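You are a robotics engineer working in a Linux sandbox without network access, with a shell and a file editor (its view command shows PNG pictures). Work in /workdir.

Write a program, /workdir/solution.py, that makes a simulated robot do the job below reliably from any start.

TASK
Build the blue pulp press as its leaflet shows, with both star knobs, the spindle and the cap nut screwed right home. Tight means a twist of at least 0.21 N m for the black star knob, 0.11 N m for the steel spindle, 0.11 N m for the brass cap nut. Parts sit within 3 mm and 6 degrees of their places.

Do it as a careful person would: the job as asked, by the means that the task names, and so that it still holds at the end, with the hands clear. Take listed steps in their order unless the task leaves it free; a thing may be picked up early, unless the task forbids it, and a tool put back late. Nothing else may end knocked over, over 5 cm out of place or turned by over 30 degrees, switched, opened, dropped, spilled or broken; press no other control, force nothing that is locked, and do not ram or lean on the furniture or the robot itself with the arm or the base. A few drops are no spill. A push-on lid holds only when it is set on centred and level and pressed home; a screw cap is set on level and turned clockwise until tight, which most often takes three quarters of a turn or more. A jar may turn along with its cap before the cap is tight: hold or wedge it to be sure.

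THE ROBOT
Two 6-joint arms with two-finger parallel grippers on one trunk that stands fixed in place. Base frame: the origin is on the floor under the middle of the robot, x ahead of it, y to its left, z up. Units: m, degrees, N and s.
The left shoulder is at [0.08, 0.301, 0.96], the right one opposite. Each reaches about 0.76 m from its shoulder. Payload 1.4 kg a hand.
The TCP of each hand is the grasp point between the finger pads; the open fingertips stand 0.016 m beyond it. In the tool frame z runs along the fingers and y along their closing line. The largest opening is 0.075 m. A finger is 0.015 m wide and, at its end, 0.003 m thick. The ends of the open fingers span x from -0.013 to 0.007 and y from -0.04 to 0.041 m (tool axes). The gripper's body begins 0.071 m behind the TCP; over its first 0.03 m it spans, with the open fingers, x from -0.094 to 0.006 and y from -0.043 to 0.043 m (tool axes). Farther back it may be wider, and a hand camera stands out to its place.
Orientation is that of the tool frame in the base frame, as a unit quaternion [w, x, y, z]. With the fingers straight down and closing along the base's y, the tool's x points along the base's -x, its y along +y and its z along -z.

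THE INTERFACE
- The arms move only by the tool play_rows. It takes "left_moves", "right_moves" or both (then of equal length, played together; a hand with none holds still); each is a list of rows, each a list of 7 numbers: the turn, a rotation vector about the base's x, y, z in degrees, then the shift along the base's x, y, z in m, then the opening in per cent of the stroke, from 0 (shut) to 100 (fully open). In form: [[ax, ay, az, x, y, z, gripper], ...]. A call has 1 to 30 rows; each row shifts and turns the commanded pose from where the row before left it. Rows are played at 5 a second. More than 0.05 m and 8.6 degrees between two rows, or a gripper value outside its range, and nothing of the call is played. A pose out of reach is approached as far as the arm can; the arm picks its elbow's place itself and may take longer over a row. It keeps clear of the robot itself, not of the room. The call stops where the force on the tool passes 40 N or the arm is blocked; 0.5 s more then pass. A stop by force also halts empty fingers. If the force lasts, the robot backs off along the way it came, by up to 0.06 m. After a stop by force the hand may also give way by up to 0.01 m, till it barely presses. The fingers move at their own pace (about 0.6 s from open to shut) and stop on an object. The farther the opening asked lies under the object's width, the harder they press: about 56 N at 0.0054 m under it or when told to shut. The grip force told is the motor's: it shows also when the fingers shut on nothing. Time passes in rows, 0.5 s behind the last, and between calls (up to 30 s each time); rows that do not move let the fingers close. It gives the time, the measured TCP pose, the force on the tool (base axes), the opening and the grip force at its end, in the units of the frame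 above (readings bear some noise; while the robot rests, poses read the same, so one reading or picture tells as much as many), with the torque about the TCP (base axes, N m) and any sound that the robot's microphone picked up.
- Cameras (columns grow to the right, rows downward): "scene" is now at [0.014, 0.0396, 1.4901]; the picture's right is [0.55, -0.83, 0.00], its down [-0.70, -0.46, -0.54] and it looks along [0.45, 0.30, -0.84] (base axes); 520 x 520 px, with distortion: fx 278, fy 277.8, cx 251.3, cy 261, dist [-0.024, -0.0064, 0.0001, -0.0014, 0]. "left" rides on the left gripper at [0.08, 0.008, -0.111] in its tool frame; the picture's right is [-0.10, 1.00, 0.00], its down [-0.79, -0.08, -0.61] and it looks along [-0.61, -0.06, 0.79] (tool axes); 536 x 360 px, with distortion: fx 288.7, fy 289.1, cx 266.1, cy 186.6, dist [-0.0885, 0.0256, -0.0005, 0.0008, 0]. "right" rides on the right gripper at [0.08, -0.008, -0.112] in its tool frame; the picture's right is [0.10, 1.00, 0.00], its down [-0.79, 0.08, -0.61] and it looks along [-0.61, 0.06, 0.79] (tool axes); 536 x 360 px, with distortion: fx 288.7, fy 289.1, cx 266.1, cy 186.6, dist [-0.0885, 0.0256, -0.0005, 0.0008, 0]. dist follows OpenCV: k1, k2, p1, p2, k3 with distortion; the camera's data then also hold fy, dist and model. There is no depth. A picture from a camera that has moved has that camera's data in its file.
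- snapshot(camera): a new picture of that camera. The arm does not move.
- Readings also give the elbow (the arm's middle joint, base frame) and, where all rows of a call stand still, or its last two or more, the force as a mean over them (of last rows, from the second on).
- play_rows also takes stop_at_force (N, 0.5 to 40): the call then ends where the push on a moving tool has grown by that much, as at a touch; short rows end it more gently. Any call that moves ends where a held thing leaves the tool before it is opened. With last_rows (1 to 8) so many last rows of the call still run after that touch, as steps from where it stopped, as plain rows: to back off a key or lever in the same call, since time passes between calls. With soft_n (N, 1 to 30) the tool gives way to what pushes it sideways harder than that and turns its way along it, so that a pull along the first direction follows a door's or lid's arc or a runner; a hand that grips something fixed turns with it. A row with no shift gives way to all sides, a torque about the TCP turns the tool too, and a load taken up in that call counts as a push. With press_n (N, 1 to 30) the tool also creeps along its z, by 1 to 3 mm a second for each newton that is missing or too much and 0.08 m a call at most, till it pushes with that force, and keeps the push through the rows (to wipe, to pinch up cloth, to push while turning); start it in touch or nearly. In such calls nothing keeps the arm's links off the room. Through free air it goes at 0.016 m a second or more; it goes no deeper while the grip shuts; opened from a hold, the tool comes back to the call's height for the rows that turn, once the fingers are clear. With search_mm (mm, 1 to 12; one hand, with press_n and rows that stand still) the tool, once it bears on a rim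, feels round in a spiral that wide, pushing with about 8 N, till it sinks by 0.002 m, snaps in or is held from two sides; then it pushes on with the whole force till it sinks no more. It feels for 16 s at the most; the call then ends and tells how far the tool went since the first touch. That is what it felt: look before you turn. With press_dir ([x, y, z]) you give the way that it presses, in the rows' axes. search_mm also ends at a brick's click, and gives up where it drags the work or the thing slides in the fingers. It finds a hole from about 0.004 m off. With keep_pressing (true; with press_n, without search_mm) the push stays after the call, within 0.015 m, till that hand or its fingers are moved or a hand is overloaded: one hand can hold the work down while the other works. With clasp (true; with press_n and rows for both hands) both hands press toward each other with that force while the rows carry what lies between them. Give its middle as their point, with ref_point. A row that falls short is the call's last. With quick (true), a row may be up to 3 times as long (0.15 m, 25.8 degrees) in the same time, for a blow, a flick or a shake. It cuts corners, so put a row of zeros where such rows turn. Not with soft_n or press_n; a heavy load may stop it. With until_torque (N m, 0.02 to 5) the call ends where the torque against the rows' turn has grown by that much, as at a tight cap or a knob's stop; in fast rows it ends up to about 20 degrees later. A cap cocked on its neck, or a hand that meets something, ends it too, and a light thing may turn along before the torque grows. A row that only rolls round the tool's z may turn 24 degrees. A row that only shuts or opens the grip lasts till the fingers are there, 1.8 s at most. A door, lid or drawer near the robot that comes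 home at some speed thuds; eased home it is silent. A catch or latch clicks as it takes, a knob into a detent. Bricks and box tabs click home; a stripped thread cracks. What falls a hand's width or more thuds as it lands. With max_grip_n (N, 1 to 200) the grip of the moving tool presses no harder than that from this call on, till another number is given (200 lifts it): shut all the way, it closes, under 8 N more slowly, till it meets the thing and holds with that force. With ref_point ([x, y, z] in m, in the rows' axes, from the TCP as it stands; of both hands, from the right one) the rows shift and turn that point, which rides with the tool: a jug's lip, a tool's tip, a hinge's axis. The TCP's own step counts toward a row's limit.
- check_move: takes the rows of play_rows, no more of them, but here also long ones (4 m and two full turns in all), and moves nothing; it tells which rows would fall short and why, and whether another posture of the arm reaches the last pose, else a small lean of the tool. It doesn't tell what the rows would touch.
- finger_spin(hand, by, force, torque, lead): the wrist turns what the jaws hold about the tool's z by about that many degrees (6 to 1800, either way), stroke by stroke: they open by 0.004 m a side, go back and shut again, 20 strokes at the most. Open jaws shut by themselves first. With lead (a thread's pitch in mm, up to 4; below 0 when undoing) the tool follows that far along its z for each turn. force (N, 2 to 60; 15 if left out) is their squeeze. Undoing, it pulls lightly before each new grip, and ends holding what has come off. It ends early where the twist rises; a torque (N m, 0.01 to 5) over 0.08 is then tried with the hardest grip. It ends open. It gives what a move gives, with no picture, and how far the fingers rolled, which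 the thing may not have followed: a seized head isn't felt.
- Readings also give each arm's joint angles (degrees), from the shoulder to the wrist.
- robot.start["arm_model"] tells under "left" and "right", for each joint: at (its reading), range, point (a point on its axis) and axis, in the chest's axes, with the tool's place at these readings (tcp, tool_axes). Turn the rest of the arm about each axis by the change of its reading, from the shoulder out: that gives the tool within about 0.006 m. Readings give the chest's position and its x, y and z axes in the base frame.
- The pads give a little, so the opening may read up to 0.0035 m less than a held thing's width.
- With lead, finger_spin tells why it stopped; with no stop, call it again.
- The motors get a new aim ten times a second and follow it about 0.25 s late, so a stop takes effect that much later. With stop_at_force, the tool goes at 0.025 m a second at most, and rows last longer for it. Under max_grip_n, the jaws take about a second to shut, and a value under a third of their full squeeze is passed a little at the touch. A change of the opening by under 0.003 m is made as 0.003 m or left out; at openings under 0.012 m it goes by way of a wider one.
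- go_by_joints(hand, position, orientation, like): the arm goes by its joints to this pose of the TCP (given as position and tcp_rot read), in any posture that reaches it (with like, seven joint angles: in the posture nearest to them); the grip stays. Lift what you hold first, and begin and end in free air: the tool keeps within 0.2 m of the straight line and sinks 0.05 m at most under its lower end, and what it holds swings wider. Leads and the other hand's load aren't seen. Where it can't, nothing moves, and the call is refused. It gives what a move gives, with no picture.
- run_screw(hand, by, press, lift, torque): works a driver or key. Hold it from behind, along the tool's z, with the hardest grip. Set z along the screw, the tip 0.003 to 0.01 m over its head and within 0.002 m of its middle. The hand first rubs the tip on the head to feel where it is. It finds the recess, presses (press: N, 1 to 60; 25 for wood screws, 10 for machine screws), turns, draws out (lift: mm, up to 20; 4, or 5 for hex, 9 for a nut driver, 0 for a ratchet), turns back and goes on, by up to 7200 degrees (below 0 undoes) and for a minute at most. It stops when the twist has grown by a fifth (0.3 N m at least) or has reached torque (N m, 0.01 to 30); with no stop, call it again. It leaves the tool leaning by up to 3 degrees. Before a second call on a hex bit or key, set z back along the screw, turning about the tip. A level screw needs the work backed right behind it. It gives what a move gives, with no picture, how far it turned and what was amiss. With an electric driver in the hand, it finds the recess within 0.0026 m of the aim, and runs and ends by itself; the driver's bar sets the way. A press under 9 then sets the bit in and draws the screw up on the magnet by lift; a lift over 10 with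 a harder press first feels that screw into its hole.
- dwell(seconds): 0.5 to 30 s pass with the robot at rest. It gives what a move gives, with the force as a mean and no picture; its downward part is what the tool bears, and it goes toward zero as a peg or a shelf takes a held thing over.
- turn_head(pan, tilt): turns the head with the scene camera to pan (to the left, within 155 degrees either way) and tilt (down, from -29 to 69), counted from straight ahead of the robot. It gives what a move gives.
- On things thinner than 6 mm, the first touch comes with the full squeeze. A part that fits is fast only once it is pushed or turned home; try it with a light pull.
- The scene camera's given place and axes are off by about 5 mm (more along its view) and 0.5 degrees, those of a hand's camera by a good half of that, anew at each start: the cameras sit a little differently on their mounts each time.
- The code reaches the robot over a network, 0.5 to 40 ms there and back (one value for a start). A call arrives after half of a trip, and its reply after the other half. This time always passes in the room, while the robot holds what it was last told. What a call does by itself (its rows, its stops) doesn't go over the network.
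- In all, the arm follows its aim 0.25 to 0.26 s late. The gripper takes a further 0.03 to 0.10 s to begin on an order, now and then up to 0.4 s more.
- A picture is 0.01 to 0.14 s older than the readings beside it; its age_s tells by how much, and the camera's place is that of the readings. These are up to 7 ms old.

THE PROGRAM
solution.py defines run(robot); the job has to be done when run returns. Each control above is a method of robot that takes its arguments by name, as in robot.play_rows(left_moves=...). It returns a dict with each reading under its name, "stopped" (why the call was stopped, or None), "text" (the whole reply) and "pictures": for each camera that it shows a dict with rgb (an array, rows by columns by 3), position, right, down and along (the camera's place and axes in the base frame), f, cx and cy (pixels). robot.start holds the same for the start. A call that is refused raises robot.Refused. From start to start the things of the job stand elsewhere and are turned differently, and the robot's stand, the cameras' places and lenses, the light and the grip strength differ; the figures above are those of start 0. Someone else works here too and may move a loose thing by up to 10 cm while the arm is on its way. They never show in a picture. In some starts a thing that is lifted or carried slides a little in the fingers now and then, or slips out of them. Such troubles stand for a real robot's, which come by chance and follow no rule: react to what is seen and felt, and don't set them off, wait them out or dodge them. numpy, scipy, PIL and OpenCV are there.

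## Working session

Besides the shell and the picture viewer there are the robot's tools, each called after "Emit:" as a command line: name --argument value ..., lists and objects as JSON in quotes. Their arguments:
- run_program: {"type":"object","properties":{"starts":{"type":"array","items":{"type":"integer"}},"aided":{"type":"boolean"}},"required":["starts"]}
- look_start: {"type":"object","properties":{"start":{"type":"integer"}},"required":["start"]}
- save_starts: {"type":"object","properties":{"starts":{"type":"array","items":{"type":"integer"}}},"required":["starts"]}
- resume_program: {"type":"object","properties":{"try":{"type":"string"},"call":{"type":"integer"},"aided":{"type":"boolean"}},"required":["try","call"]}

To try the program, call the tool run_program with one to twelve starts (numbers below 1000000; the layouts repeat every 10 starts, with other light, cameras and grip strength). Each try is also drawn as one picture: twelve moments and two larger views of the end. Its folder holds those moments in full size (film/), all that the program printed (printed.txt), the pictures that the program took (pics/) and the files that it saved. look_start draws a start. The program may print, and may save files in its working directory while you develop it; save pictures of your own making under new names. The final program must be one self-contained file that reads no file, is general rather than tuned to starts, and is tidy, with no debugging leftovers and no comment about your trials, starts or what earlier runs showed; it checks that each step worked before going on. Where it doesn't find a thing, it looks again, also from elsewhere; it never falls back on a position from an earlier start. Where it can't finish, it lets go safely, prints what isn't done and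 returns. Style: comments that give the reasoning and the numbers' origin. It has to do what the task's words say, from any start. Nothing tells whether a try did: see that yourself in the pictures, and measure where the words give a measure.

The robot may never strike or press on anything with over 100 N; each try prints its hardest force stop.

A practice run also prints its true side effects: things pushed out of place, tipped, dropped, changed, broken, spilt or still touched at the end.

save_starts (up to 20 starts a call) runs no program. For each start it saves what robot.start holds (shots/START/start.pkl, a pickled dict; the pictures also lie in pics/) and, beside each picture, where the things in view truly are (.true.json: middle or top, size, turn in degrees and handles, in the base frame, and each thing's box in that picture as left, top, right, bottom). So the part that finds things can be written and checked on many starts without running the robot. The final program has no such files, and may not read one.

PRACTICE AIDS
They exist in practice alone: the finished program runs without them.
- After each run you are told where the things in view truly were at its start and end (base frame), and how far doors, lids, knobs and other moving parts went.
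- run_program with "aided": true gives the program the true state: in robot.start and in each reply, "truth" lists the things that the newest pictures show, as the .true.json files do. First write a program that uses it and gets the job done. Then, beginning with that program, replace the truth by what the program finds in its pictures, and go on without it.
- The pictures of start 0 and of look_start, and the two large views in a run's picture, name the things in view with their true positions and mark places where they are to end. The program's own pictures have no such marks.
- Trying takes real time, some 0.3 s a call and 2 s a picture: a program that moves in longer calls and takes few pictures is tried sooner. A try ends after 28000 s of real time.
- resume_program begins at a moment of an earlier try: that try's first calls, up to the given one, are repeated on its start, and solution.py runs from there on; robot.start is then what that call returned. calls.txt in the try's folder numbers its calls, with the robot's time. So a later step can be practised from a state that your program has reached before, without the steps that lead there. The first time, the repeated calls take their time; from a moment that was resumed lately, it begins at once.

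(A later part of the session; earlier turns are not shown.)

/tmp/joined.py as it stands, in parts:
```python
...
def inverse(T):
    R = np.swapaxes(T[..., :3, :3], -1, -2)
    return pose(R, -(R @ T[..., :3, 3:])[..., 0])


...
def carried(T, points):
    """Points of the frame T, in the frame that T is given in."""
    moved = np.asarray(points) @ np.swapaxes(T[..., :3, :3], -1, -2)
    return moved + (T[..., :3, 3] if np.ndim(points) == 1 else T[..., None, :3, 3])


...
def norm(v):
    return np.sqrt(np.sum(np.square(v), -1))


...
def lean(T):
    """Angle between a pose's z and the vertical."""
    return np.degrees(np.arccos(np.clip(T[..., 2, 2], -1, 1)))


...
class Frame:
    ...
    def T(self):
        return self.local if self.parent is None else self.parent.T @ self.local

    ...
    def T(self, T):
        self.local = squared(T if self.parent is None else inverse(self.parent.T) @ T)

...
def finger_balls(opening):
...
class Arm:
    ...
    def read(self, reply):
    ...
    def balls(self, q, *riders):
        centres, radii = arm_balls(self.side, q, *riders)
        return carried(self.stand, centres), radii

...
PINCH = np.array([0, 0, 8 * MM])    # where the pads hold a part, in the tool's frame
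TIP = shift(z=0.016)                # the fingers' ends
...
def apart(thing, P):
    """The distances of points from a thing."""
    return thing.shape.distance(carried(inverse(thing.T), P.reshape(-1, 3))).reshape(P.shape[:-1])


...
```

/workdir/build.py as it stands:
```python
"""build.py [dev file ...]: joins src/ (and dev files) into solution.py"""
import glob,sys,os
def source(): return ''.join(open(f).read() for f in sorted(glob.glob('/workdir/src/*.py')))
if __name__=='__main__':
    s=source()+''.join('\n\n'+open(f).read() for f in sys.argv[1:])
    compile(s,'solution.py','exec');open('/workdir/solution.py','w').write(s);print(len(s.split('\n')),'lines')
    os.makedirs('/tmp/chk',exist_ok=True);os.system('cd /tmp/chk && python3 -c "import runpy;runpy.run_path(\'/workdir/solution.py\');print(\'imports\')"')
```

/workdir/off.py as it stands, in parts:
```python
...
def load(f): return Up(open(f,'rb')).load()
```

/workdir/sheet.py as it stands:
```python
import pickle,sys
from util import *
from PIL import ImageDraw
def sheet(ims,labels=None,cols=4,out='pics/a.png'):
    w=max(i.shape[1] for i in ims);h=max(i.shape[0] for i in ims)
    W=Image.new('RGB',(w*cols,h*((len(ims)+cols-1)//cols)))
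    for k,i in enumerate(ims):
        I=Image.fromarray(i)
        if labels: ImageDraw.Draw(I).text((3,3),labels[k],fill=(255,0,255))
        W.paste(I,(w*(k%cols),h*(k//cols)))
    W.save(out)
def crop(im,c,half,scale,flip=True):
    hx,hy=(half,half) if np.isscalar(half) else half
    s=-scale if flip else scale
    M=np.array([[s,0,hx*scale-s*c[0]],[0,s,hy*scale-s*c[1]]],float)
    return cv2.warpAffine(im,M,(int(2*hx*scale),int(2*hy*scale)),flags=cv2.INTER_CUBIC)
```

```bash
cd /workdir; cat > q1.py <<'E'
from off import *
run,nid,ai,lo,hi=sys.argv[1],int(sys.argv[2]),int(sys.argv[3]),int(sys.argv[4]),int(sys.argv[5])
D=load(f'runs/{run}/calls.pkl');C=D['calls']
N=load(f'runs/{run}/my/%03d.pkl'%nid);arm=N['arms'][ai];w=N['subjects'][-1];k_=arm.name
for i in range(lo-1,hi):
    n,k,r=C[i]
    if k_+'_position' not in r or n=='snapshot': print(i+1,n,k);continue
    arm.read(r);T=arm.hand.T;p=carried(T,PINCH)
    rows=k.get(k_+'_moves')
    print(i+1,n[:4],len(rows or []),'sum',np.sum(rows,0)[:6]*[1,1,1,1e3,1e3,1e3] if rows else '','pinch',((p-w.T[:3,3])*1e3).round(1),'q',arm.reading.round(1),np.array(r[k_+'_joint angles'])[2],'F',r[k_+'_ft_force'],r['stopped'] or '')
    t=[l for l in r['text'].split('\n') if 'reach' in l or 'leant' in l or 'short' in l]
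    if t: print('    ',t)
E
python3 q1.py 024_start52 90 0 591 611; python3 q1.py 024_start58 75 0 540 554
```

```text
591 snapshot {'camera': 'left'}
592 play 0 sum  pinch [-91.9  16.8 -15.8] q [ 38.   17.4 121.5 -19.1 100.8   9.8] 0.0 F [-0.6, 0.6, 0.7] 
593 play 9 sum [  0.81   6.94  23.95  56.24 -10.03  74.9 ] pinch [-35.5  15.9  61.8] q [ 38.8  27.1  83.1  21.3 118.7  28.7] 0.0 F [-4.2, 4.8, -1.6] 
594 play 14 sum [  4.98  -6.81  28.3   30.65 -18.31  -0.36] pinch [-2.1  0.5 68.5] q [ 44.   60.4  24.9  65.2 146.   58.7] 0.0 F [-4.6, 7.0, -1.6] 
595 snapshot {'camera': 'left'}
596 play 14 sum [  4.51   4.72  11.31 -33.99  30.83 -66.81] pinch [-20.7  17.4  27.2] q [ 45.   70.5  13.8  83.6 150.9  81.5] 0.0 F [-0.2, 1.2, 3.5] 
597 snapshot {'camera': 'left'}
598 play 3 sum [-0.65 -1.77 -2.36 20.51 -9.21 -7.95] pinch [-22.4  23.3   7.9] q [ 44.9  72.9  13.8  83.3 152.   75.4] 0.0 F [-4.7, 0.3, 4.6] 
599 play 3 sum [ -2.4   -2.19  -1.46  11.03 -10.03  10.66] pinch [-24.1  27.1  -0.5] q [ 44.9  71.5  18.7  80.3 152.4  70.6] 0.0 F [-5.4, 2.7, 2.2] 
600 play 3 sum [ -4.2   -2.94  -1.51   5.84 -18.69  14.1 ] pinch [-20.5  22.6  10.3] q [ 44.9  71.4  16.4  79.9 151.9  69.2] 0.0 F [-7.0, 5.8, 0.2] 
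601 play 3 sum [-4.87 -2.91  0.49 11.83 -7.92  8.53] pinch [-12.6  14.2  33.7] q [ 44.8  70.2  13.8  78.2 151.9  69.1] 0.0 F [-8.1, 4.0, 6.3] 
602 play 3 sum [ -2.11  -0.03  -0.11   5.96  -7.8  -18.85] pinch [-13.5  13.9  28.6] q [ 44.6  66.9  21.5  74.  151.4  68.7] 0.0 F [-10.6, 2.4, 9.8] 
603 play 2 sum [ 13.08   5.54  -0.57 -30.14  38.36  31.36] pinch [-14.4  15.7  33.6] q [ 44.8  67.9  18.7  76.3 151.9  68.7] 0.0 F [-1.8, -0.2, 1.5] 
604 play 15 sum [  1.13   6.5    8.07 -23.68  25.83 -63.25] pinch [-10.7   9.9  52.8] q [ 45.7  66.   19.5  77.4 155.4  84.7] 0.0 F [-4.4, -0.9, 11.6] 
605 play 4 sum [ -7.64 -12.63  -2.76  33.13 -36.8   45.91] pinch [-20.8  18.8  15. ] q [ 45.1  72.5  13.8  83.  153.1  78.1] 0.0 F [-4.5, 2.1, 1.7] 
606 play 3 sum [ -5.42  -4.68  -0.57  17.42 -16.05  13.32] pinch [ 7.5 -8.6  8.1] q [ 44.6  73.5  13.8  70.6 151.   76.7] 0.0 F [0.4, 2.3, -3.6] 
607 play 4 sum [ 11.19  10.03  -1.81 -22.09  24.07 -35.08] pinch [-1.3  2.2 18.1] q [ 44.5  72.1  13.8  74.3 151.4  73.9] 0.0 F [-1.2, 0.9, 2.0] 
608 play 3 sum [-0.7   0.8  -0.76  1.31 -3.15 -4.11] pinch [-3.7  3.1  4.7] q [ 44.5  73.4  13.8  74.7 150.3  73.3] 0.0 F [0.7, -1.0, 1.1] 
609 play 3 sum [ 0.93  0.35  0.51 -5.14  2.94  0.91] pinch [-4.7  3.7  3.1] q [ 44.5  71.3  18.   72.8 150.2  73.5] 0.0 F [-0.6, 1.2, 0.1] 
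610 play 3 sum [-2.21 -2.27 -0.14 11.05 -4.14  7.27] pinch [-3.8  4.5 -7.6] q [ 44.4  72.2  18.7  71.7 150.1  72.3] 0.0 F [-0.4, -0.1, -1.6] 
611 play 1 sum [ 1.36  1.33 -0.63 -4.51 -1.16 -8.34] pinch [-0.3  0.9 -0.2] q [ 44.4  74.   13.8  73.2 150.3  72.5] 0.0 F [0.3, 0.2, 0.5] 
540 play 4 sum [-1.9  -2.74 -0.88  7.18 -5.65 65.13] pinch [-68.4  24.5  -0.6] q [ 39.3  26.9 108.1 -13.5 103.2   8.9] 0.0 F [-0.7, 0.2, -2.7] 
541 play 11 sum [  5.02  -0.52  29.78  36.24 -30.88  51.88] pinch [-23.4  -3.5  74.3] q [ 45.8  42.2  62.7  27.3 133.8  30.2] 0.0 F [-4.1, 7.1, -2.1] 
542 play 11 sum [ 2.89 -8.77 15.9  24.31 -0.13  4.27] pinch [ 1.7 -1.  79. ] q [ 47.4  60.9  30.6  46.  151.8  41.6] 0.0 F [-4.0, 4.9, -0.5] 
543 snapshot {'camera': 'left'}
544 play 9 sum [  0.51   0.47   3.05  -2.14   0.22 -35.87] pinch [-0.8 -0.1 43.1] q [ 47.9  66.   27.6  49.8 154.1  47.8] 0.0 F [-3.9, 6.0, -0.3] 
545 snapshot {'camera': 'left'}
546 play 1 sum [-1.36 -0.21 -0.71  1.55  0.68 12.74] pinch [-1.2  0.3 42.2] q [ 47.8  66.   27.7  50.  154.1  47.9] 0.0 F [-0.5, 1.8, -0.6] 
547 play 9 sum [  0.62  -0.86   1.92   4.76  -0.66 -34.44] pinch [ 4.6 -3.7 23.4] q [ 47.9  71.3  21.6  51.3 154.9  49.7] 0.0 F [-1.1, 0.6, 1.7] 
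548 play 3 sum [ 0.95  1.94 -1.26 -6.99 -1.81  7.64] pinch [ 1.3 -1.2 20.1] q [ 47.9  70.4  23.4  51.6 154.8  49.4] 0.0 F [1.7, 0.2, 0.2] 
549 play 3 sum [-1.28 -1.11  0.2   4.53  0.15  7.57] pinch [ 1.8 -1.9 26.6] q [ 47.9  71.7  19.7  53.7 154.8  49.5] 0.0 F [-2.2, 2.2, -0.2] 
550 play 3 sum [  4.95   4.22  -0.25  -6.52   8.19 -35.37] pinch [-3.6  5.2  1.2] q [ 47.9  71.3  25.   52.6 155.2  49.4] 0.0 F [-5.2, 5.3, 0.5] 
551 play 3 sum [ -5.78  -5.36   0.01   5.   -12.42  45.81] pinch [ 3.  -5.7 35.4] q [ 48.1  71.3  19.1  52.9 155.1  49.3] 0.0 F [-1.0, 2.2, 0.3] 
552 play 3 sum [  2.42   2.59   1.06   0.69  10.17 -26.09] pinch [-1.6 -0.1 15.8] q [ 47.9  72.4  20.2  54.4 155.2  49.7] 0.0 F [1.7, -2.1, 1.9] 
553 play 3 sum [-2.04 -1.65  0.65  2.73 -0.84 11.21] pinch [ 0.2 -2.8 30.4] q [ 47.8  73.1  16.   56.3 155.1  50.8] 0.0 F [-1.2, 1.5, 1.0] 
554 play 1 sum [ 2.37  2.01 -0.69 -5.77  1.37 -8.04] pinch [-2.4  0.3 21.9] q [ 47.9  72.2  19.   55.8 155.3  50.6] 0.0 F [-1.1, 2.2, 1.2] 
```

```bash
cd /workdir; python3 q1.py 024_start51 83 1 600 627;  python3 q1.py 024_start56 87 0 678 691
```

```text
600 play 24 sum [  0.4   -3.06 104.77   6.24  -8.27 -11.41] pinch [ 1.2 -2.4 17.5] q [ 19.2  50.4  50.   67.5  45.1 -74.1] 0.0 F [-6.3, 0.0, -1.4] 
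601 play 2 sum [0. 0. 0. 0. 0. 0.] pinch [ 1.2 -2.4 17.6] q [ 19.2  50.2  50.4  67.1  45.2 -74. ] 0.0 F [-6.4, -0.9, -0.8] 
602 snapshot {'camera': 'right'}
603 play 1 sum [0. 0. 0. 0. 0. 0.] pinch [ 0.2 -3.  18.4] q [ 19.1  51.   49.   68.8  45.  -74.5] 0.0 F [-0.7, 1.0, 1.2] 
604 play 3 sum [-2.2  -1.64 -4.45 -2.76 -0.58 11.48] pinch [ 0.1 -2.8 18.2] q [ 19.5  47.   56.5  61.5  45.6 -70.1] 0.0 F [10.5, 0.5, 2.5] 
605 play 3 sum [ 0.04  0.06 -2.03 -0.52 -0.08 -0.11] pinch [ 0.2 -2.9 18.1] q [ 19.6  46.   58.2  59.6  46.  -68.3] 0.0 F [7.6, 0.6, 3.8] 
606 play 3 sum [ 0.04  0.07 -2.47 -0.63 -0.08 -0.13] pinch [ 0.3 -2.8 18.2] q [ 19.7  44.1  61.8  55.7  46.7 -65. ] 0.0 F [8.3, 0.2, 2.5] 
607 play 1 sum [0. 0. 0. 0. 0. 0.] pinch [ 0.3 -2.6 17.6] q [ 19.6  43.9  62.2  55.2  46.4 -65. ] 0.0 F [0.7, -0.8, -0.8] 
     ["right hand out of reach, approached as far as the arm can: row 1 (row 1: the arm can't take that pose from this posture; short by 0.0 m and 3.0 degrees)"]
608 go_b 0 sum  pinch [ 0.3 -2.5 18.1] q [ 19.6  43.9  62.1  55.3  46.4 -65.1] 0.0 F [2.2, 0.5, 0.7] 
609 play 11 sum [-0.62  1.75 -0.   -0.72 -0.93 28.55] pinch [-0.4 -2.7 57.2] q [ 19.5  44.1  53.2  64.2  46.4 -65.1] 0.0 F [-8.3, -1.7, -1.7] 
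610 play 8 sum [-6.72  0.82 -1.46 -2.43  2.32 10.3 ] pinch [ 0.7 -3.3 68.8] q [ 21.4  48.2  41.2  73.4  52.4 -63.3] 0.0 F [-7.2, -3.2, -3.3] 
611 snapshot {'camera': 'right'}
612 play 15 sum [  2.68  -0.84  13.43  13.74  -0.63 -59.1 ] pinch [ 8.6  2.9 33.5] q [ 20.   62.9  22.   86.5  46.7 -79.9] 0.0 F [-5.5, -2.1, 5.9] 
613 snapshot {'camera': 'right'}
614 play 3 sum [ 1.46 -5.02  2.72 -6.45  3.48 45.08] pinch [ 8.   2.8 35.7] q [ 20.2  62.4  22.3  87.1  46.5 -83.4] 0.0 F [1.1, -0.4, 0.2] 
615 play 3 sum [-0.74 -1.2   1.23 -1.16 -0.35  1.55] pinch [ 4.7 -0.8 34. ] q [ 20.5  61.5  23.8  87.6  48.  -84.9] 0.0 F [6.1, 1.2, 0.7] 
616 play 3 sum [ 0.88  1.13 -0.01 -5.67  3.37  3.47] pinch [ 0.4  0.4 34.5] q [ 20.9  60.8  25.   87.7  48.1 -84.8] 0.0 F [6.5, 1.5, 0.7] 
617 play 3 sum [ 0.12 -0.7   0.29  1.83 -3.65  1.84] pinch [ 0.6  0.5 34.4] q [ 20.7  60.5  25.6  87.3  47.9 -85.5] 0.0 F [2.6, 0.9, -1.7] 
618 play 3 sum [ 0.09  0.3  -0.45 -0.72 -1.19  2.08] pinch [-3.4 -1.1 38.8] q [ 20.6  59.9  25.8  88.4  48.  -85.6] 0.0 F [7.6, 1.7, 1.3] 
619 play 1 sum [ -0.4    0.78   0.     3.19   0.13 -13.2 ] pinch [-4.3 -1.4 32.7] q [ 20.6  59.   29.   86.5  48.  -85.4] 0.0 F [-0.7, -0.4, -1.8] 
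620 play 17 sum [ -3.19   1.35   4.25   6.69   6.27 -73.08] pinch [  0.9   4.3 -27.5] q [ 21.5  68.7  23.6  86.9  48.9 -89.2] 0.0 F [0.7, 1.0, 1.4] 
621 play 4 sum [ 4.02 -2.03 -3.9   4.69 -0.72 56.67] pinch [ 5.7  5.4 -0.2] q [ 20.9  66.3  22.2  87.3  48.3 -87.2] 0.0 F [3.6, 1.8, -1.4] 
622 play 3 sum [-0.62 -0.44 -1.33  1.56 -4.21  8.25] pinch [ 5.5  3.2 10.4] q [ 20.7  64.7  22.8  87.1  48.4 -85.7] 0.0 F [-1.3, -0.6, -2.3] 
623 play 3 sum [-0.65  1.13  0.61 -4.32 -2.75 -6.86] pinch [ 5.3  2.4 12.5] q [ 20.6  64.   23.8  86.8  48.4 -85.6] 0.0 F [-2.4, -0.9, -2.2] 
624 play 3 sum [-0.27  0.59  0.27 -3.59  1.76 -1.4 ] pinch [ 3.8  1.8 11.5] q [ 20.7  64.9  22.4  88.   48.3 -85.7] 0.0 F [6.1, 1.8, 0.2] 
625 play 3 sum [ 0.89 -2.47  0.98  4.09  2.05 10.15] pinch [ 5.3  2.4 16.3] q [ 20.7  64.   22.9  87.5  48.3 -86.1] 0.0 F [-3.1, -0.2, -2.0] 
626 play 3 sum [ -0.81   2.4   -0.56  -2.39  -0.83 -15.73] pinch [ 5.4  2.4 16.7] q [ 20.7  64.1  22.8  87.6  48.4 -86.1] 0.0 F [-4.5, -2.7, -0.7] 
627 play 1 sum [-0.05 -0.04  0.03 -0.    0.35 -0.16] pinch [ 5.4  2.4 16.3] q [ 20.7  63.8  23.3  87.2  48.3 -86. ] 0.0 F [2.3, 0.2, 0.5] 
678 play 18 sum [  -6.05  -15.09  -64.34 -113.89 -314.47 -216.31] pinch [-3.3  5.9 55.3] q [58.  65.1 49.6 24.1 88.2 -2.3] 0.0 F [-0.2, 0.2, 3.0] 
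679 snapshot {'camera': 'left'}
680 play 8 sum [ -1.22  -0.91  -0.76   0.27  -3.6  -24.17] pinch [-2.2  5.  26.4] q [58.1 67.7 52.  18.5 88.  -2.9] 0.0 F [-0.9, 2.0, 1.7] 
681 snapshot {'camera': 'left'}
682 play 4 sum [ -3.82  -2.6    1.06  11.01 -14.94  50.46] pinch [-0.  -1.3 34.9] q [58.2 67.3 51.2 18.2 88.1 -2.8] 0.0 F [-0.9, 3.1, -2.3] 
683 play 1 sum [  1.7    0.95   0.35  -0.44   6.76 -21.67] pinch [ 0.3 -1.9 35.5] q [58.2 67.6 50.8 18.4 88.1 -2.8] 0.0 F [0.9, -3.7, -0.4] 
684 play 9 sum [  1.65   0.84   1.6   -2.98  10.74 -45.87] pinch [-0.3  1.2 13.5] q [58.1 69.1 52.8 14.9 88.5 -2.6] 0.0 F [-1.0, 3.1, 4.9] 
685 play 3 sum [ -3.01  -1.16  -0.42   6.81 -14.42  33.32] pinch [ 1.7 -2.1 18.4] q [58.1 68.9 52.2 14.8 88.4 -2.5] 0.0 F [-4.0, 6.5, -0.4] 
686 play 3 sum [  1.54   1.28   0.21  -5.17   8.72 -12.31] pinch [ 1.9 -2.7 19.4] q [58.  69.1 51.9 15.1 88.4 -2.4] 0.0 F [2.2, -3.4, 0.9] 
687 play 3 sum [ 0.61  0.54  0.16 -1.58  3.12 -4.83] pinch [ 1.4 -2.  18.1] q [58.  69.1 52.  15.1 88.4 -2.2] 0.0 F [2.5, -3.0, 0.7] 
688 play 3 sum [ 0.65 -0.31 -0.73 -0.55  1.9  -2.76] pinch [-0.6  1.1 13. ] q [58.1 69.1 52.9 14.7 88.4 -2.2] 0.0 F [3.2, -4.5, 3.5] 
689 play 3 sum [ -2.93  -1.9   -0.03   6.87 -12.07  28.21] pinch [ 2.2 -3.4 21. ] q [58.1 68.9 51.6 15.3 88.4 -2.3] 0.0 F [-1.6, 2.8, -1.1] 
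690 play 3 sum [  2.07   1.25  -0.05  -4.6    7.21 -19.69] pinch [ 2.2 -3.3 20.9] q [58.1 69.1 51.6 15.3 88.4 -2.3] 0.0 F [1.7, -3.9, 0.2] 
691 play 1 sum [-1.33 -0.79 -0.06  4.22 -6.67  9.7 ] pinch [ 2.8 -4.4 22.5] q [58.  69.1 51.3 15.4 88.4 -2.4] 0.0 F [-3.9, 6.1, 0.2] 
```

```bash
cd /workdir; cat > q2.py <<'E'
from off import *
import glob,re
for f in sorted(glob.glob('runs/%s_start*/calls.pkl'%sys.argv[1])):
    C=load(f)['calls']
    for i,(n,k,r) in enumerate(C):
        t=[l for l in r.get('text','').split('\n') if 'reach' in l or 'leant' in l or 'short' in l]
        if t or r.get('stopped'):
            a='left' if 'left_moves' in k or k.get('hand')=='left' else 'right'
            print(f[5:16],i+1,a,len(k.get(a+'_moves',[])),r[a+'_joint angles'],r.get('stopped'),[x[:230] for x in t])
E
python3 q2.py 024
```

```text
024_start50 472 left 10 [10.3, 17.6, 0.0, 114.5, 24.0, 80.3, -17.3] stopped in row 6 (left hand): the held thing left the tool; the commanded pose is now the measured one []
024_start51 607 right 1 [19.6, 44.0, 0.0, 62.1, 55.4, 46.4, -65.0] None ["right hand out of reach, approached as far as the arm can: row 1 (row 1: the arm can't take that pose from this posture; short by 0.0 m and 3.0 degrees)"]
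024_start53 997 left 24 [21.1, 80.8, 0.0, 33.0, 84.2, 58.3, 74.5] stopped in row 21 (left hand): the force on the tool passed its limit at 40 N (the readings are from after the stop); the commanded pose is now the measured one []
024_start54 1264 right 14 [19.1, 56.6, 0.0, 18.7, 79.9, 38.9, -59.3] None ["right hand out of reach, approached as far as the arm can: row 1 (row 1: the arm can't take that pose from this posture; short by 0.011 m and 1.0 degrees)"]
024_start56 515 left 3 [18.1, 46.2, 0.0, 46.2, 85.5, 118.7, 82.0] None ['left hand out of reach, approached as far as the arm can: row 1 (row 1: joint 4 at its end (1 is at the shoulder); short by 0.006 m and 1.0 degrees)']
024_start56 1262 left 26 [8.0, 35.8, 0.0, 68.5, 59.9, 32.3, -78.5] stopped in row 26 (left hand): the held thing left the tool; the commanded pose is now the measured one []
024_start57 874 left 14 [44.8, 61.1, 0.0, 17.1, 87.5, 148.7, 73.5] None ['left hand out of reach, approached as far as the arm can: row 3 (row 3: joint 4 at its end (1 is at the shoulder); short by 0.014 m and 2.0 degrees)']
024_start59 65 left 7 [12.2, 85.7, 0.0, 44.0, -13.1, 102.9, -74.9] None ['the left forearm leant on something, up to 4 N']
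024_start59 766 left 3 [24.5, 87.0, 0.0, 19.1, 32.1, 111.5, 17.4] None ['left hand out of reach, approached as far as the arm can: row 1 (row 1: the arm is stretched; short by 0.012 m and 2.0 degrees)']
```

```bash
cd /workdir; grep -n "stress" runs/024_start54/dev.txt runs/024_start55/dev.txt | cut -c1-200; grep -h -A1 "stress 39.5" runs/024_start5[45]/dev.txt; grep -n "crack" runs/024_start5*/dev.txt | head; grep -c "" runs/024_start5*/dev.txt; grep -h "checkpoint nut" runs/024_start5*/dev.txt
```

```text
runs/024_start55/dev.txt:358:   stress 2.0 turned 4.8 M [0.07, -0.04, 0.49] F [5.4, -8.2, 0.9] w 0.0315
runs/024_start55/dev.txt:359:   stress 4.5 turned 7.2 M [0.06, -0.03, 0.52] F [5.1, -6.0, 2.3] w 0.0315
runs/024_start55/dev.txt:360:   stress 7.0 turned 9.4 M [0.04, -0.15, 0.5] F [4.2, -6.0, 1.2] w 0.0315
runs/024_start55/dev.txt:361:   stress 9.5 turned 11.9 M [0.13, -0.04, 0.56] F [4.4, -6.6, 0.7] w 0.0315
runs/024_start55/dev.txt:362:   stress 12.0 turned 14.0 M [0.02, -0.13, 0.65] F [3.9, -6.0, 0.2] w 0.0315
runs/024_start55/dev.txt:363:   stress 14.5 turned 16.4 M [0.04, -0.18, 0.61] F [2.4, -5.5, 1.0] w 0.0315
runs/024_start55/dev.txt:364:   stress 17.0 turned 18.9 M [0.01, -0.17, 0.58] F [2.5, -4.1, -1.1] w 0.0315
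runs/024_start55/dev.txt:365:   stress 19.5 turned 21.1 M [0.22, 0.22, 0.85] F [4.3, -7.7, 0.8] w 0.0315
runs/024_start55/dev.txt:366:   stress 22.0 turned 23.3 M [0.2, 0.16, 0.95] F [3.9, -6.8, 1.2] w 0.0315
runs/024_start55/dev.txt:367:   stress 24.5 turned 25.9 M [0.19, 0.0, 0.92] F [3.2, -6.6, 1.6] w 0.0315
runs/024_start55/dev.txt:368:   stress 27.0 turned 28.1 M [0.42, 0.18, 1.09] F [3.1, -7.4, 0.7] w 0.0315
runs/024_start55/dev.txt:369:   stress 29.5 turned 30.4 M [0.19, -0.06, 1.01] F [2.4, -5.8, 1.3] w 0.0315
runs/024_start55/dev.txt:370:   stress 32.0 turned 32.5 M [0.28, 0.07, 1.14] F [3.7, -6.8, 0.8] w 0.0315
runs/024_start55/dev.txt:371:   stress 34.5 turned 34.5 M [0.37, 0.06, 1.33] F [3.4, -6.7, -0.2] w 0.0317
runs/024_start55/dev.txt:372:   stress 37.0 turned 36.8 M [0.33, 0.02, 1.35] F [3.1, -6.6, 0.6] w 0.0317
runs/024_start55/dev.txt:373:   stress 39.5 turned 39.1 M [0.38, 0.12, 1.29] F [3.1, -8.4, 0.5] w 0.0317
   stress 39.5 turned 39.1 M [0.38, 0.12, 1.29] F [3.1, -8.4, 0.5] w 0.0317
[810] eye #114 0.54
runs/024_start50/dev.txt:781
runs/024_start51/dev.txt:492
runs/024_start52/dev.txt:510
runs/024_start53/dev.txt:719
runs/024_start54/dev.txt:643
runs/024_start55/dev.txt:687
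runs/024_start56/dev.txt:673
runs/024_start57/dev.txt:568
runs/024_start58/dev.txt:436
runs/024_start59/dev.txt:643
== checkpoint nut 1522 t 3094.5 wall 6036 cpu 439 MB 473
== checkpoint nut 1498 t 2824.8 wall 6820 cpu 282 MB 458
== checkpoint nut 1261 t 2538.6 wall 6149 cpu 248 MB 489
== checkpoint nut 1294 t 2587.7 wall 6233 cpu 251 MB 489
== checkpoint nut 1415 t 2855.9 wall 6556 cpu 323 MB 459
== checkpoint nut 1313 t 2560.5 wall 6005 cpu 242 MB 477
== checkpoint nut 1199 t 2480.6 wall 5792 cpu 249 MB 473
```

```bash
cd /workdir; grep -c "checkpoint nut" runs/024_start5*/dev.txt; tail -25 runs/024_start54/dev.txt | cut -c1-200; cat runs/024_start54/printed.txt | tail; grep -n "mishap\|checkpoint" runs/024_start54/dev.txt
```

```text
runs/024_start50/dev.txt:1
runs/024_start51/dev.txt:0
runs/024_start52/dev.txt:0
runs/024_start53/dev.txt:1
runs/024_start54/dev.txt:2
runs/024_start55/dev.txt:1
runs/024_start56/dev.txt:1
runs/024_start57/dev.txt:1
runs/024_start58/dev.txt:0
runs/024_start59/dev.txt:0
   truth [([0.51, -0.021, 0.958], 47.0, 0)]
== checkpoint nut 1261 t 2538.6 wall 6149 cpu 248 MB 489
[1261] strokes nut 0.48 1 55 300.00 120.00
[1263] eye #156 0.31
   true [([0.51, -0.021, 0.958], 47.0, 0)]
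   ! play_rows None [] None [([-0.04, -0.02, -0.09], [-4.1, -0.7, -0.3])]
[1265] mishap the right arm was hindered
   truth before [([0.51, -0.021, 0.958], 47.0, 0)]
[1266] strokes nut 0.47 1 55 300.00 120.00
[1269] eye #157 0.54
   true [([0.51, -0.021, 0.958], 47.0, 0)]
[1271] eye #158 0.49
   true [([0.51, -0.021, 0.958], 47.0, 0)]
   trim [[1.5,-4.1,1.1 2.2,-1.7,5.2 -0.8,-0.3,4.1]] rot [-0.  -0.3  0.3]
   trim [[0.7,0.6,3.3 0.5,0.5,2.5 0.6,0.4,3.3 1.7,-1.4,5.1 1.2,-1.4,5.9 0.4,-1.5,4.7 0.9,-1.6,-1.4]] rot [-0.5  0.9  0.1]
[1284] stroke False False 110.92 0.0700 0.0248 0.0007
[1288] step 8.00 6.71 0.57
[1288] stroke True True 6.71 0.57 0.0242 0.0004
[1292] eye #159 0.67
   true [([0.51, -0.021, 0.958], 47.0, 0)]
[1292] high [ 0.   0.  56.6  0.1 -0.  -0.4]
[1294] sight #160 0.72 0.51
[1294] set nut [-0.22 -0.59  0.35] 0.95 56.53 0.51
   truth [([0.51, -0.021, 0.958], 47.0, 0)]
== checkpoint nut 1294 t 2587.7 wall 6233 cpu 251 MB 489
The wheel sits askew; trying again
The right arm was hindered; trying again
The press is built.
17:== checkpoint survey 47 t 149.6 wall 496 cpu 95 MB 428
37:== checkpoint cup 89 t 225.1 wall 589 cpu 104 MB 443
60:== checkpoint dish 144 t 307.0 wall 692 cpu 110 MB 443
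80:== checkpoint disc 188 t 376.2 wall 777 cpu 117 MB 443
99:== checkpoint basket 223 t 436.9 wall 860 cpu 125 MB 443
122:== checkpoint ram 268 t 509.9 wall 956 cpu 134 MB 489
141:== checkpoint pillar 303 t 569.6 wall 1052 cpu 139 MB 489
166:== checkpoint pillar 362 t 655.6 wall 1188 cpu 147 MB 489
185:== checkpoint yoke 406 t 728.9 wall 1310 cpu 154 MB 489
287:== checkpoint knob 589 t 1125.5 wall 2410 cpu 169 MB 489
388:== checkpoint knob 774 t 1527.7 wall 3552 cpu 185 MB 489
496:== checkpoint spindle 981 t 1989.9 wall 4835 cpu 215 MB 489
515:[1020] mishap the wheel sits askew
539:== checkpoint wheel 1067 t 2125.2 wall 5051 cpu 229 MB 489
620:== checkpoint nut 1261 t 2538.6 wall 6149 cpu 248 MB 489
625:[1265] mishap the right arm was hindered
643:== checkpoint nut 1294 t 2587.7 wall 6233 cpu 251 MB 489
```

```bash
cd /workdir; grep -n "mishap\|checkpoint\|rake\|hooked\|plan \|staging\|again" runs/024_start59/dev.txt | cut -c1-200 | head -90
```

```text
17:== checkpoint survey 44 t 146.3 wall 459 cpu 88 MB 425
19:[44] rake -60 0.14 0.0000
25:[63] hooked [-0.4 -0.6 -0.2  2.7 -1.1 -4. ]
26:[64] raked [ 0.2  0.5  0.4 -0.8  3.2 -0.9]
27:[66] mishap the left arm was hindered
28:[68] rake -60 0.13 0.0000
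30:[73] mishap the wheel is not where it was
32:[76] again #5 True
34:[76] plan cup 0.95 0 30 0.0000 97.50 True
36:[78] mishap the cup is not where it was
38:[80] again #7 False
40:[80] again #8 False
42:[82] again #9 False
44:[82] again #10 False
46:[100] again #11 True
48:[100] plan cup 0.92 0 30 75.00 97.50 True
66:== checkpoint cup 137 t 348.6 wall 718 cpu 134 MB 478
67:[137] plan dish 0.92 0 0 82.50 82.50 True
117:== checkpoint dish 240 t 501.7 wall 935 cpu 152 MB 478
118:[240] plan disc 0.53 0 10 112.50 90.00 True
139:== checkpoint disc 288 t 574.5 wall 1024 cpu 160 MB 478
140:[288] plan basket 1.00 0 25 7.50 0.0000 True
161:== checkpoint basket 329 t 644.8 wall 1117 cpu 169 MB 478
162:[329] plan ram 1.00 0 25 30.00 15.00 True
183:== checkpoint ram 377 t 723.5 wall 1218 cpu 178 MB 478
184:[377] plan pillar 1.00 0 25 0.0000 30.00 True
205:== checkpoint pillar 426 t 803.7 wall 1328 cpu 186 MB 478
206:[426] plan pillar 1.00 0 30 0.0000 45.00 True
230:== checkpoint pillar 480 t 885.4 wall 1451 cpu 191 MB 478
231:[480] plan yoke 1.00 0 30 7.50 7.50 True
249:== checkpoint yoke 519 t 951.3 wall 1536 cpu 199 MB 478
250:[519] plan knob 0.83 0 40 0.0000 7.50 True
372:== checkpoint knob 753 t 1407.5 wall 2618 cpu 216 MB 478
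373:[753] plan knob 0.55 0 50 30.00 30.00 True
378:[767] mishap the left arm was hindered
379:[767] staging 0.39 0.39 0.95
380:[767] plan knob 0.48 0 50 22.50 67.50 False
388:[798] plan knob 0.91 0 30 22.50 7.50 True
489:== checkpoint knob 981 t 1863.6 wall 3692 cpu 234 MB 478
490:[981] staging 0.0000 0.47 0.78
491:[981] plan spindle 0.80 0 185 187.50 157.50 False
501:[1009] plan spindle 0.76 0 65 30.00 30.00 True
508:[1025] mishap the fingers don't get round the spindle
511:[1035] again #131 True
513:[1035] plan spindle 0.66 0 70 0.0000 75.00 True
587:== checkpoint spindle 1195 t 2380.0 wall 4809 cpu 286 MB 478
588:[1195] mishap no hand gets at the wheel
590:[1198] again #150 True
592:[1198] mishap no hand gets at the wheel
594:[1201] again #151 True
596:[1201] mishap no hand gets at the wheel
598:[1203] again #152 True
600:[1203] mishap no hand gets at the wheel
602:[1206] again #153 True
604:[1206] mishap no hand gets at the wheel
606:[1211] again #154 True
608:[1211] mishap no hand gets at the wheel
610:[1213] again #155 True
612:[1213] mishap no hand gets at the wheel
614:[1215] again #156 True
616:[1215] mishap no hand gets at the wheel
618:[1219] again #157 True
620:[1219] mishap no hand gets at the wheel
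622:[1222] again #158 True
624:[1222] mishap no hand gets at the wheel
626:[1224] again #159 True
628:[1224] mishap no hand gets at the wheel
630:[1228] again #160 True
632:[1228] mishap no hand gets at the wheel
634:[1233] again #161 True
```

```bash
cd /workdir; sed -n 17,36p runs/024_start59/dev.txt | cut -c1-250; cat > rk7.py <<'E'
from off import *
run,nid,lo,hi=sys.argv[1],*map(int,sys.argv[2:5])
D=load(f'runs/{run}/calls.pkl');C=D['calls']
N=load(f'runs/{run}/my/%03d.pkl'%nid);w=N['subjects'][-1]
arm=min(N['arms'],key=lambda a:norm(a.hand.T[:3,3]-w.T[:3,3]));a=arm.name
print(w.name,w.T[:3,3].round(4),[t['centre'] for t in N['truth'] if w.name in t['name']])
for i in range(lo-1,hi):
    n,k,r=C[i]
    if a+'_position' not in r or n=='snapshot':
        print(i+1,n,[t['centre'] for t in r.get('truth',[]) if w.name in t['name']]);continue
    arm.read(r);T=arm.hand.T;tip=(T@TIP)[:3,3]
    B=carried(T,finger_balls(0)[:,:3]);low=(B[:,2]-finger_balls(0)[:,3]).min()
    cam=carried(T,np.array([.087,.008,-.12]))
    print(i+1,len(k.get(a+'_moves',[])),'tip',((tip-w.T[:3,3])*1e3).round(1),'low %.1f cam %.1f'%((low-w.T[2,3])*1e3,(cam[2]-.019-w.T[2,3])*1e3),'tilt %.0f'%(180-lean(T)),'x',T[:3,0].round(2),'F',r[a+'_ft_force'],'q',arm.q.round(0),r['stopped'])
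E
python3 rk7.py 024_start59 2 46 73
```

```text
== checkpoint survey 44 t 146.3 wall 459 cpu 88 MB 425
[('base', [0.484, 0.312, 0.736]), ('leaflet', [0.561, 0.482, 0.736]), ('yoke', [0.447, 0.13, 0.736]), ('holder', [0.582, 0.161, 0.736]), ('ram', [0.34, 0.57, 0.736]), ('wheel', [0.789, 0.23, 0.736]), ('knob', [0.692, 0.065, 0.736]), ('knob', [0.66, 0
[44] rake -60 0.14 0.0000
[49] eye #2 0.70
   trim [[-1.7,2.6,7.0 -0.2,-0.4,8.9 -0.3,-0.3,6.4 -0.5,-0.3,5.0 -1.9,0.3,-3.9 2.9,-0.8,7.0]] rot [ 0.3 -1.8 -1.1]
[56] eye #3 0.68
   trim [[3.4,-0.6,7.4 3.0,-0.6,6.4 2.6,-0.7,5.6 0.7,-0.2,1.5]] rot [-0.4 -1.5 -0.7]
   trim [[0.5,-0.3,2.8]] rot [-0.2  0.  -0.2]
[63] hooked [-0.4 -0.6 -0.2  2.7 -1.1 -4. ]
[64] raked [ 0.2  0.5  0.4 -0.8  3.2 -0.9]
[66] mishap the left arm was hindered
[68] rake -60 0.13 0.0000
[73] eye #4 0.15
[73] mishap the wheel is not where it was
[76] spot wheel 0.86 0.11 0.18 0.15
[76] again #5 True
   truth [([0.785, 0.25, 0.752], -96.0, 0)] believed [0.79, 0.252, 0.747]
[76] plan cup 0.95 0 30 0.0000 97.50 True
[78] eye #6 0.0883
[78] mishap the cup is not where it was
wheel [0.79 0.23 0.74] [[0.783, 0.227, 0.752]]
46 3 tip [-290.4  -84.3  164. ] low 163.5 cam 283.9 tilt 7 x [-0.38 -0.92  0.05] F [3.2, 0.0, -0.8] q [12. 40. 66. 68. 86. 80.] None
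47 24 tip [  3.  -64.7 108.3] low 104.0 cam 128.6 tilt 65 x [-0.15  0.95 -0.28] F [-7.4, 2.2, 1.8] q [ 17.  81.  30.   5. 107. -64.] None
48 9 tip [  5.3 -24.5  41.6] low 37.3 cam 62.2 tilt 65 x [-0.15  0.95 -0.28] F [0.3, -0.7, 2.6] q [ 13.  86.  37.  -7. 103. -66.] None
49 snapshot [[0.783, 0.227, 0.752]]
50 3 tip [  3.8 -21.5  39.7] low 35.4 cam 60.9 tilt 65 x [-0.16  0.95 -0.27] F [6.3, -1.2, -3.0] q [ 13.  86.  37.  -7. 104. -66.] None
51 3 tip [  3.9 -21.5  42.2] low 37.9 cam 63.0 tilt 65 x [-0.16  0.95 -0.28] F [8.3, -1.4, -3.3] q [ 13.  85.  38.  -7. 104. -66.] None
52 3 tip [  4.1 -21.6  43.5] low 39.2 cam 64.2 tilt 65 x [-0.16  0.95 -0.28] F [8.9, -1.8, -3.6] q [ 13.  85.  38.  -7. 104. -66.] None
53 3 tip [  5.5 -22.2  52.4] low 48.0 cam 70.6 tilt 66 x [-0.16  0.94 -0.29] F [10.8, -2.2, -3.5] q [ 13.  84.  38.  -7. 104. -65.] None
54 3 tip [  0.7 -21.   41.5] low 37.3 cam 63.1 tilt 65 x [-0.17  0.94 -0.28] F [5.8, -0.9, -1.4] q [ 13.  84.  40.  -7. 104. -65.] None
55 1 tip [  0.4 -20.9  41.1] low 36.8 cam 62.8 tilt 65 x [-0.17  0.94 -0.28] F [6.8, -1.5, -0.6] q [ 13.  84.  40.  -7. 104. -65.] None
56 snapshot [[0.783, 0.227, 0.752]]
57 3 tip [  0.8 -20.9  42.1] low 37.8 cam 64.1 tilt 65 x [-0.17  0.95 -0.28] F [1.5, -0.1, -2.0] q [ 13.  84.  40.  -7. 104. -65.] None
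58 3 tip [  1.2 -20.8  42.9] low 38.6 cam 65.4 tilt 65 x [-0.16  0.95 -0.27] F [-2.6, 0.5, -0.3] q [ 13.  84.  40.  -7. 104. -66.] None
59 3 tip [  3.1 -21.3  47. ] low 42.7 cam 68.1 tilt 65 x [-0.16  0.95 -0.27] F [-2.5, 1.3, -0.8] q [ 13.  84.  39.  -7. 104. -66.] None
60 1 tip [  2.9 -21.2  46.5] low 42.3 cam 68.0 tilt 65 x [-0.16  0.95 -0.27] F [-2.9, 0.7, 0.7] q [ 13.  84.  39.  -7. 104. -66.] None
61 10 tip [  3.4 -21.2  20. ] low 15.7 cam 37.8 tilt 67 x [-0.14  0.95 -0.28] F [-8.0, 1.5, 2.5] q [ 13.  88.  38. -12. 103. -66.] None
62 1 tip [  3.5 -21.   20.5] low 16.2 cam 38.3 tilt 67 x [-0.15  0.95 -0.28] F [2.3, -0.2, -1.6] q [ 13.  88.  38. -12. 104. -66.] None
63 13 tip [  1.2 -20.4  12.8] low 8.5 cam 32.1 tilt 66 x [-0.15  0.95 -0.28] F [-2.5, -0.7, 2.6] q [ 13.  89.  38. -12. 104. -66.] None
64 15 tip [-7.8  2.6  9. ] low 5.2 cam 39.8 tilt 65 x [-0.15  0.97 -0.18] F [8.7, -2.1, -2.9] q [ 12.  85.  46. -15. 104. -72.] None
65 7 tip [-5.2  0.9  9.8] low 6.0 cam 40.1 tilt 65 x [-0.14  0.97 -0.18] F [-7.4, 2.5, 3.6] q [ 12.  86.  44. -14. 104. -72.] None
66 0 tip [-5.5  1.   9.4] low 5.6 cam 39.9 tilt 65 x [-0.15  0.97 -0.18] F [1.1, 0.5, -0.7] q [ 12.  86.  44. -14. 104. -72.] None
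67 1 tip [-2.9  1.  15. ] low 11.1 cam 42.3 tilt 66 x [-0.14  0.97 -0.18] F [-0.4, 0.0, 0.3] q [ 12.  86.  44. -16. 104. -72.] None
68 10 tip [-3.9  1.2 51.3] low 47.4 cam 78.9 tilt 66 x [-0.14  0.97 -0.18] F [8.9, -1.8, -3.7] q [ 12.  79.  49. -14. 104. -72.] None
69 10 tip [-5.8  1.5 85.8] low 82.0 cam 114.8 tilt 65 x [-0.14  0.97 -0.18] F [6.7, -0.8, -3.0] q [ 12.  74.  52. -11. 104. -72.] None
70 1 tip [-6.1  1.6 86.1] low 82.2 cam 115.3 tilt 65 x [-0.14  0.97 -0.18] F [7.7, -0.5, -3.1] q [ 12.  74.  52. -10. 104. -72.] None
71 3 tip [-6.1  1.6 86.2] low 82.4 cam 115.5 tilt 65 x [-0.14  0.97 -0.18] F [7.6, -1.5, -3.4] q [ 12.  74.  52. -10. 104. -72.] None
72 9 tip [  2.3 -22.4  47.6] low 43.2 cam 64.7 tilt 66 x [-0.18  0.94 -0.3 ] F [-10.5, 3.7, 3.3] q [ 14.  84.  39.  -8. 106. -64.] None
73 snapshot [[0.785, 0.25, 0.752]]
```

```bash
cd /workdir; ls runs/024_start59/film runs/024_start59/my | head -40; ls runs/024_start59
```

```text
runs/024_start59/film:
00_0s.png
01_54s.png
02_135s.png
03_243s.png
04_377s.png
05_581s.png
06_932s.png
07_1152s.png
08_1424s.png
09_1760s.png
10_2165s.png
11_2553s.png

runs/024_start59/my:
001.pkl
001_0.jpg
001_1.jpg
001_2.jpg
002.pkl
002_0.jpg
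003.pkl
003_0.jpg
004.pkl
004_0.jpg
005.pkl
005_0.jpg
006.pkl
006_0.jpg
007.pkl
007_0.jpg
008.pkl
008_0.jpg
009.pkl
009_0.jpg
010.pkl
010_0.jpg
011.pkl
011_0.jpg
012.pkl
calls.pkl
calls.txt
dev.txt
film
film.png
log.pkl
my
pics
printed.txt
solution.py
```

View /workdir/runs/024_start59/my/003_0.jpg

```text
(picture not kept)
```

```bash
cd /workdir; cat rk5.py; cat mock.py | head -80
```

```text
from mock import *
os.environ['K']='rake'
def show(s,thing):
    t0=time.time();h=s.holds(thing,thing.T).max();r=s.plan_rake(thing);print('\n',thing.name,'holds',round(h,2),'cpu',round(time.time()-t0,1))
    if r:
        arm,a,b=r;T=shift(*thing.T[:3,3])@a;c=spot_under(thing,s.table);H=turn('z',bearing(c-shoulder(arm.side)))[:3,:3]
        print('   tip',(((T@TIP)[:3,3]-c)@H*1e3).round(),'pull',(((b-a)@TIP)[:3,3]@H*1e3).round(),'tilt',round(180-lean(T)),'q',arm.joints(T).round(),arm.joints(shift(*thing.T[:3,3])@b).round())
if __name__=='__main__':
  s=job(9);show(s,s.named('wheel')[0])
  s=job(2);show(s,s.named('spindle')[0])
  for name in ('knob','nut','cup','disc','dish','yoke','wheel'):
    s=job(6);t=s.named(name)[0];t.T=shift(0.06+0.725*np.cos(.15),-.3+.725*np.sin(.15),s.table);s.fences=[];show(s,t)
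"""mock.py layout...: runs the job on a kinematic stand-in (no pictures, no contacts)"""
from off import *
import solution as S, traceback
LAY=pickle.load(open('/workdir/lays.pkl','rb'))
class Stop(Exception):pass
class Mock:
    class Refused(Exception):pass
    def __init__(s,n):
        s.start=pickle.load(open(f'/workdir/shots/{n}/start.pkl','rb'));s.r=dict(s.start,stopped=None);s.t=0;s.calls=0;s.pics=0
        s.cmd={};s.q={};s.width=0
        for k,side in SIDES.items():
            w,x,y,z=s.start[k+'_tcp_rot'];s.cmd[k]=pose(Rotation.from_quat([x,y,z,w]).as_matrix(),s.start[k+'_position']);s.q[k]=joints_for(side,s.cmd[k])
    def snapshot(s,camera): s.pics+=1;return s.start
    def play_rows(s,**k):
        s.calls+=1;s.r=dict(s.r,stopped=None)
        for nm,side in SIDES.items():
            rows=k.get(nm+'_moves') or []
            assert len(rows)<=30
            for row in rows:
                row=np.array(row);assert norm(row[:3])<=8.6 and norm(row[3:6])<=.05 and 0<=row[6]<=100
                s.cmd[nm]=nudged(s.cmd[nm],row[:6]);a=joints_for(side,s.cmd[nm])
                f=np.array([.45,.3+2.4*norm((s.cmd[nm][:3,3]-shoulder(side))[:2]),1,.8,.85,.8]);s.q[nm]=np.clip(s.q[nm],a-f,a+f);s.t+=.2
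            if rows:
                s.t+=.5;T=tool_pose(side,s.q[nm]);x,y,z,w=Rotation.from_matrix(T[:3,:3]).as_quat()
                s.r[nm+'_tcp_rot']=[w,x,y,z];s.r[nm+'_position']=T[:3,3];s.r[nm+'_grip_width']=max(row[6]*.00075,s.width)if row[6]==0 else row[6]*.00075
                s.r[nm+'_moment']=[0,0,.7 if len(rows)==3 and row[6]==0 else 0]
        return s.r
def fake_fit(views,subjects,things,freedom,*a): return {t:1 for t in subjects},{t:100 for t in subjects},{}
S.fit=fake_fit;S.hunt=lambda *a:None;S.slopes=lambda r:None
S.Survey.match_spindle=lambda s,*a:(9,s.named('spindle')[0]);S.Survey.find_again=lambda s,t:print('AGAIN',t.name,end=' | ')
S.print=lambda *a:None
class J(Job):
    def note(s,kind,*a):
        if kind in os.environ.get('K','plan,staging,strokes,mishap').split(','): print(kind[:3],*[round(x,2) if isinstance(x,float) else x for x in a if not isinstance(x,(View,Thing))],end=' | ')
    def recover(s,seat):
        if s.setbacks>1:raise Mishap('x') if s.setbacks<0 else Stop()
        Job.recover(s,seat)
    def surround(s,arm,thing,grasp,*a): s.robot.width=grasp.width-.001;return Job.surround(s,arm,thing,grasp,*a)
    def advance(s,thing,seat):
        if thing.name in os.environ.get('N',thing.name).split(','):
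            try:return Job.advance(s,thing,seat)
            except (Mishap,Stop) as e:
                print('FAIL',thing.name,e)
                for a in s.arms:a.held=None
        thing.attach(s.base);thing.T=seat.T;return True
    def rake(s,thing,arm,a,b): print('RAKE',thing.name,arm.joints(shift(*thing.T[:3,3])@a).round(),((a@TIP)[:3,3]*1e3).round(),(((b-a)@TIP)[:3,3]*1e3).round(),end=' | ');Job.rake(s,thing,arm,a,b)
def job(n):
    R=Mock(n);s=J(R);s.base=Thing('base',SHAPES['base'],LAY[n]['base']);s.things=[s.base]+[Thing(a,SHAPES[a],T) for a,T in LAY[n]['things']];s.table=s.base.T[2,3]
    for a in s.arms:
        T=shift(*shoulder(a.side));a.stand=a.usual_stand=nudged(T,np.array([0,-1.1,0,0,0,0]))@inverse(T);a.renew();s.park(a)
    s.stake_out();return s
if __name__=='__main__':
  for n in map(int,sys.argv[1:]):
    s=job(n);t0=time.time();print('layout',n)
    try:s.build();s.finish()
    except Exception:traceback.print_exc()
    print('  t',round(s.robot.t),'calls',s.robot.calls,'pics',s.robot.pics,'cpu',round(time.time()-t0))
```

```bash
cd /workdir; cat > q3.py <<'E'
from off import *
run,nid,ai,lo,hi=sys.argv[1],*map(int,sys.argv[2:6])
D=load(f'runs/{run}/calls.pkl');C=D['calls']
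N=load(f'runs/{run}/my/%03d.pkl'%nid);arm=N['arms'][ai];a=arm.name
names=['up']*3+['fore%d'%i for i in range(8)]+['pitch%d'%i for i in range(3)]+['hand%d'%i for i in range(28)]+['fing']*200
for i in range(lo-1,hi):
    n,k,r=C[i]
    if a+'_position' not in r or n=='snapshot':continue
    arm.read(r);P,R=arm.balls(arm.q,finger_balls(arm.opening));o=[]
    for t in N['things']:
        d=apart(t,P)-R;j=d.argmin()
        if d[j]<.02:o.append((t.name,names[j],round(d[j]*1e3,1),(carried(inverse(t.T),P[j])*1e3).round().tolist()))
    print(i+1,len(k.get(a+'_moves',[])),arm.q.round(1),o,r[a+'_ft_force'])
E
python3 q3.py 024_start59 3 0 60 68; grep -n "^\[99[0-9]\]\|^\[98[0-9]\]" runs/024_start53/dev.txt | cut -c1-200; grep -n "^\[12[56][0-9]\]" runs/024_start56/dev.txt | cut -c1-200
```

```text
60 1 [ 13.5  83.9  39.   -7.2 104.1 -65.6] [('wheel', 'fing', np.float64(19.1), [12.0, -13.0, 44.0])] [-2.9, 0.7, 0.7]
61 10 [ 13.3  88.2  37.9 -11.9 103.4 -66.1] [('wheel', 'fing', np.float64(1.1), [12.0, -11.0, 21.0]), ('knob', 'hand23', np.float64(17.4), [3.0, -9.0, 57.0])] [-8.0, 1.5, 2.5]
62 1 [ 13.3  88.2  37.8 -11.8 103.5 -66.1] [('wheel', 'fing', np.float64(1.0), [12.0, -10.0, 22.0]), ('knob', 'hand23', np.float64(17.8), [3.0, -9.0, 58.0])] [2.3, -0.2, -1.6]
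63 13 [ 13.3  88.7  38.  -12.  103.5 -66.1] [('holder', 'pitch0', np.float64(17.3), [30.0, 36.0, 100.0]), ('wheel', 'fing', np.float64(0.4), [10.0, -12.0, 14.0]), ('knob', 'hand23', np.float64(11.7), [1.0, -10.0, 52.0])] [-2.5, -0.7, 2.6]
64 15 [ 11.9  85.2  46.1 -15.  103.8 -71.6] [('base', 'fore6', np.float64(6.6), [118.0, -44.0, 147.0]), ('holder', 'pitch0', np.float64(10.1), [13.0, 42.0, 96.0]), ('wheel', 'fing', np.float64(-5.8), [-8.0, -5.0, 12.0]), ('knob', 'hand23', np.float64(19.4), [-18.0, 1.0, 59.0])] [8.7, -2.1, -2.9]
65 7 [ 12.   86.1  44.1 -14.1 104.  -71.6] [('base', 'fore6', np.float64(8.0), [120.0, -44.0, 146.0]), ('holder', 'pitch0', np.float64(10.4), [16.0, 42.0, 96.0]), ('wheel', 'fing', np.float64(-5.8), [-9.0, -1.0, 12.0]), ('knob', 'hand23', np.float64(19.7), [-15.0, 1.0, 60.0])] [-7.4, 2.5, 3.6]
66 0 [ 12.   86.1  44.2 -14.1 104.  -71.6] [('base', 'fore6', np.float64(8.0), [120.0, -44.0, 146.0]), ('holder', 'pitch0', np.float64(10.2), [16.0, 42.0, 96.0]), ('wheel', 'fing', np.float64(-5.8), [-2.0, -9.0, 10.0]), ('knob', 'hand23', np.float64(19.5), [-15.0, 1.0, 60.0])] [1.1, 0.5, -0.7]
67 1 [ 12.   86.   44.3 -15.5 104.1 -71.8] [('base', 'fore6', np.float64(8.0), [120.0, -44.0, 146.0]), ('holder', 'pitch0', np.float64(12.0), [16.0, 43.0, 98.0]), ('wheel', 'fing', np.float64(-5.6), [-9.0, -4.0, 8.0])] [-0.4, 0.0, 0.3]
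68 10 [ 12.   79.4  49.4 -13.9 104.1 -71.8] [('base', 'fore6', np.float64(8.1), [119.0, -44.0, 182.0]), ('wheel', 'fing', np.float64(18.4), [-10.0, -4.0, 44.0])] [8.9, -1.8, -3.7]
471:[980] grip [ 0.1 -0.   0.6  0.3 -0.5  1. ] 0.0156
472:[982] hold #122 0.38 0.37 0.28 [-0.2  0.3  0.1  0.5  0.  -1.1] inhand [ 0.7 -2.  24. ] -138.20
474:[993] plan spindle 0.78 0 55 30.00 247.50 True
475:[996] lying #123 16.19 [15.3 26.  -1.   1.8  8.7  0. ]
478:[998] mishap the left arm stopped in row 21 (left hand): the force on the tool passed its limit at 40 N (the readings are from after the stop); the commanded pose is now the measured one
479:[999] plan spindle 0.70 0 70 0.0000 262.50 True
628:[1252] stroke False False 134.15 0.0400 0.0242 0.0022
629:[1256] eye #153 0.51
631:[1256] high [ -0.   -0.  -97.8   0.   -0.    1.7]
632:[1258] stroke False False 134.43 0.0600 0.0242 0.0017
634:[1263] stroke False True 136.43 0.0500 0.0000 0.0014
635:[1268] eye #154 0.48
637:[1268] high [ 0.   0.  -8.7  0.  -0.1  1.2]
```

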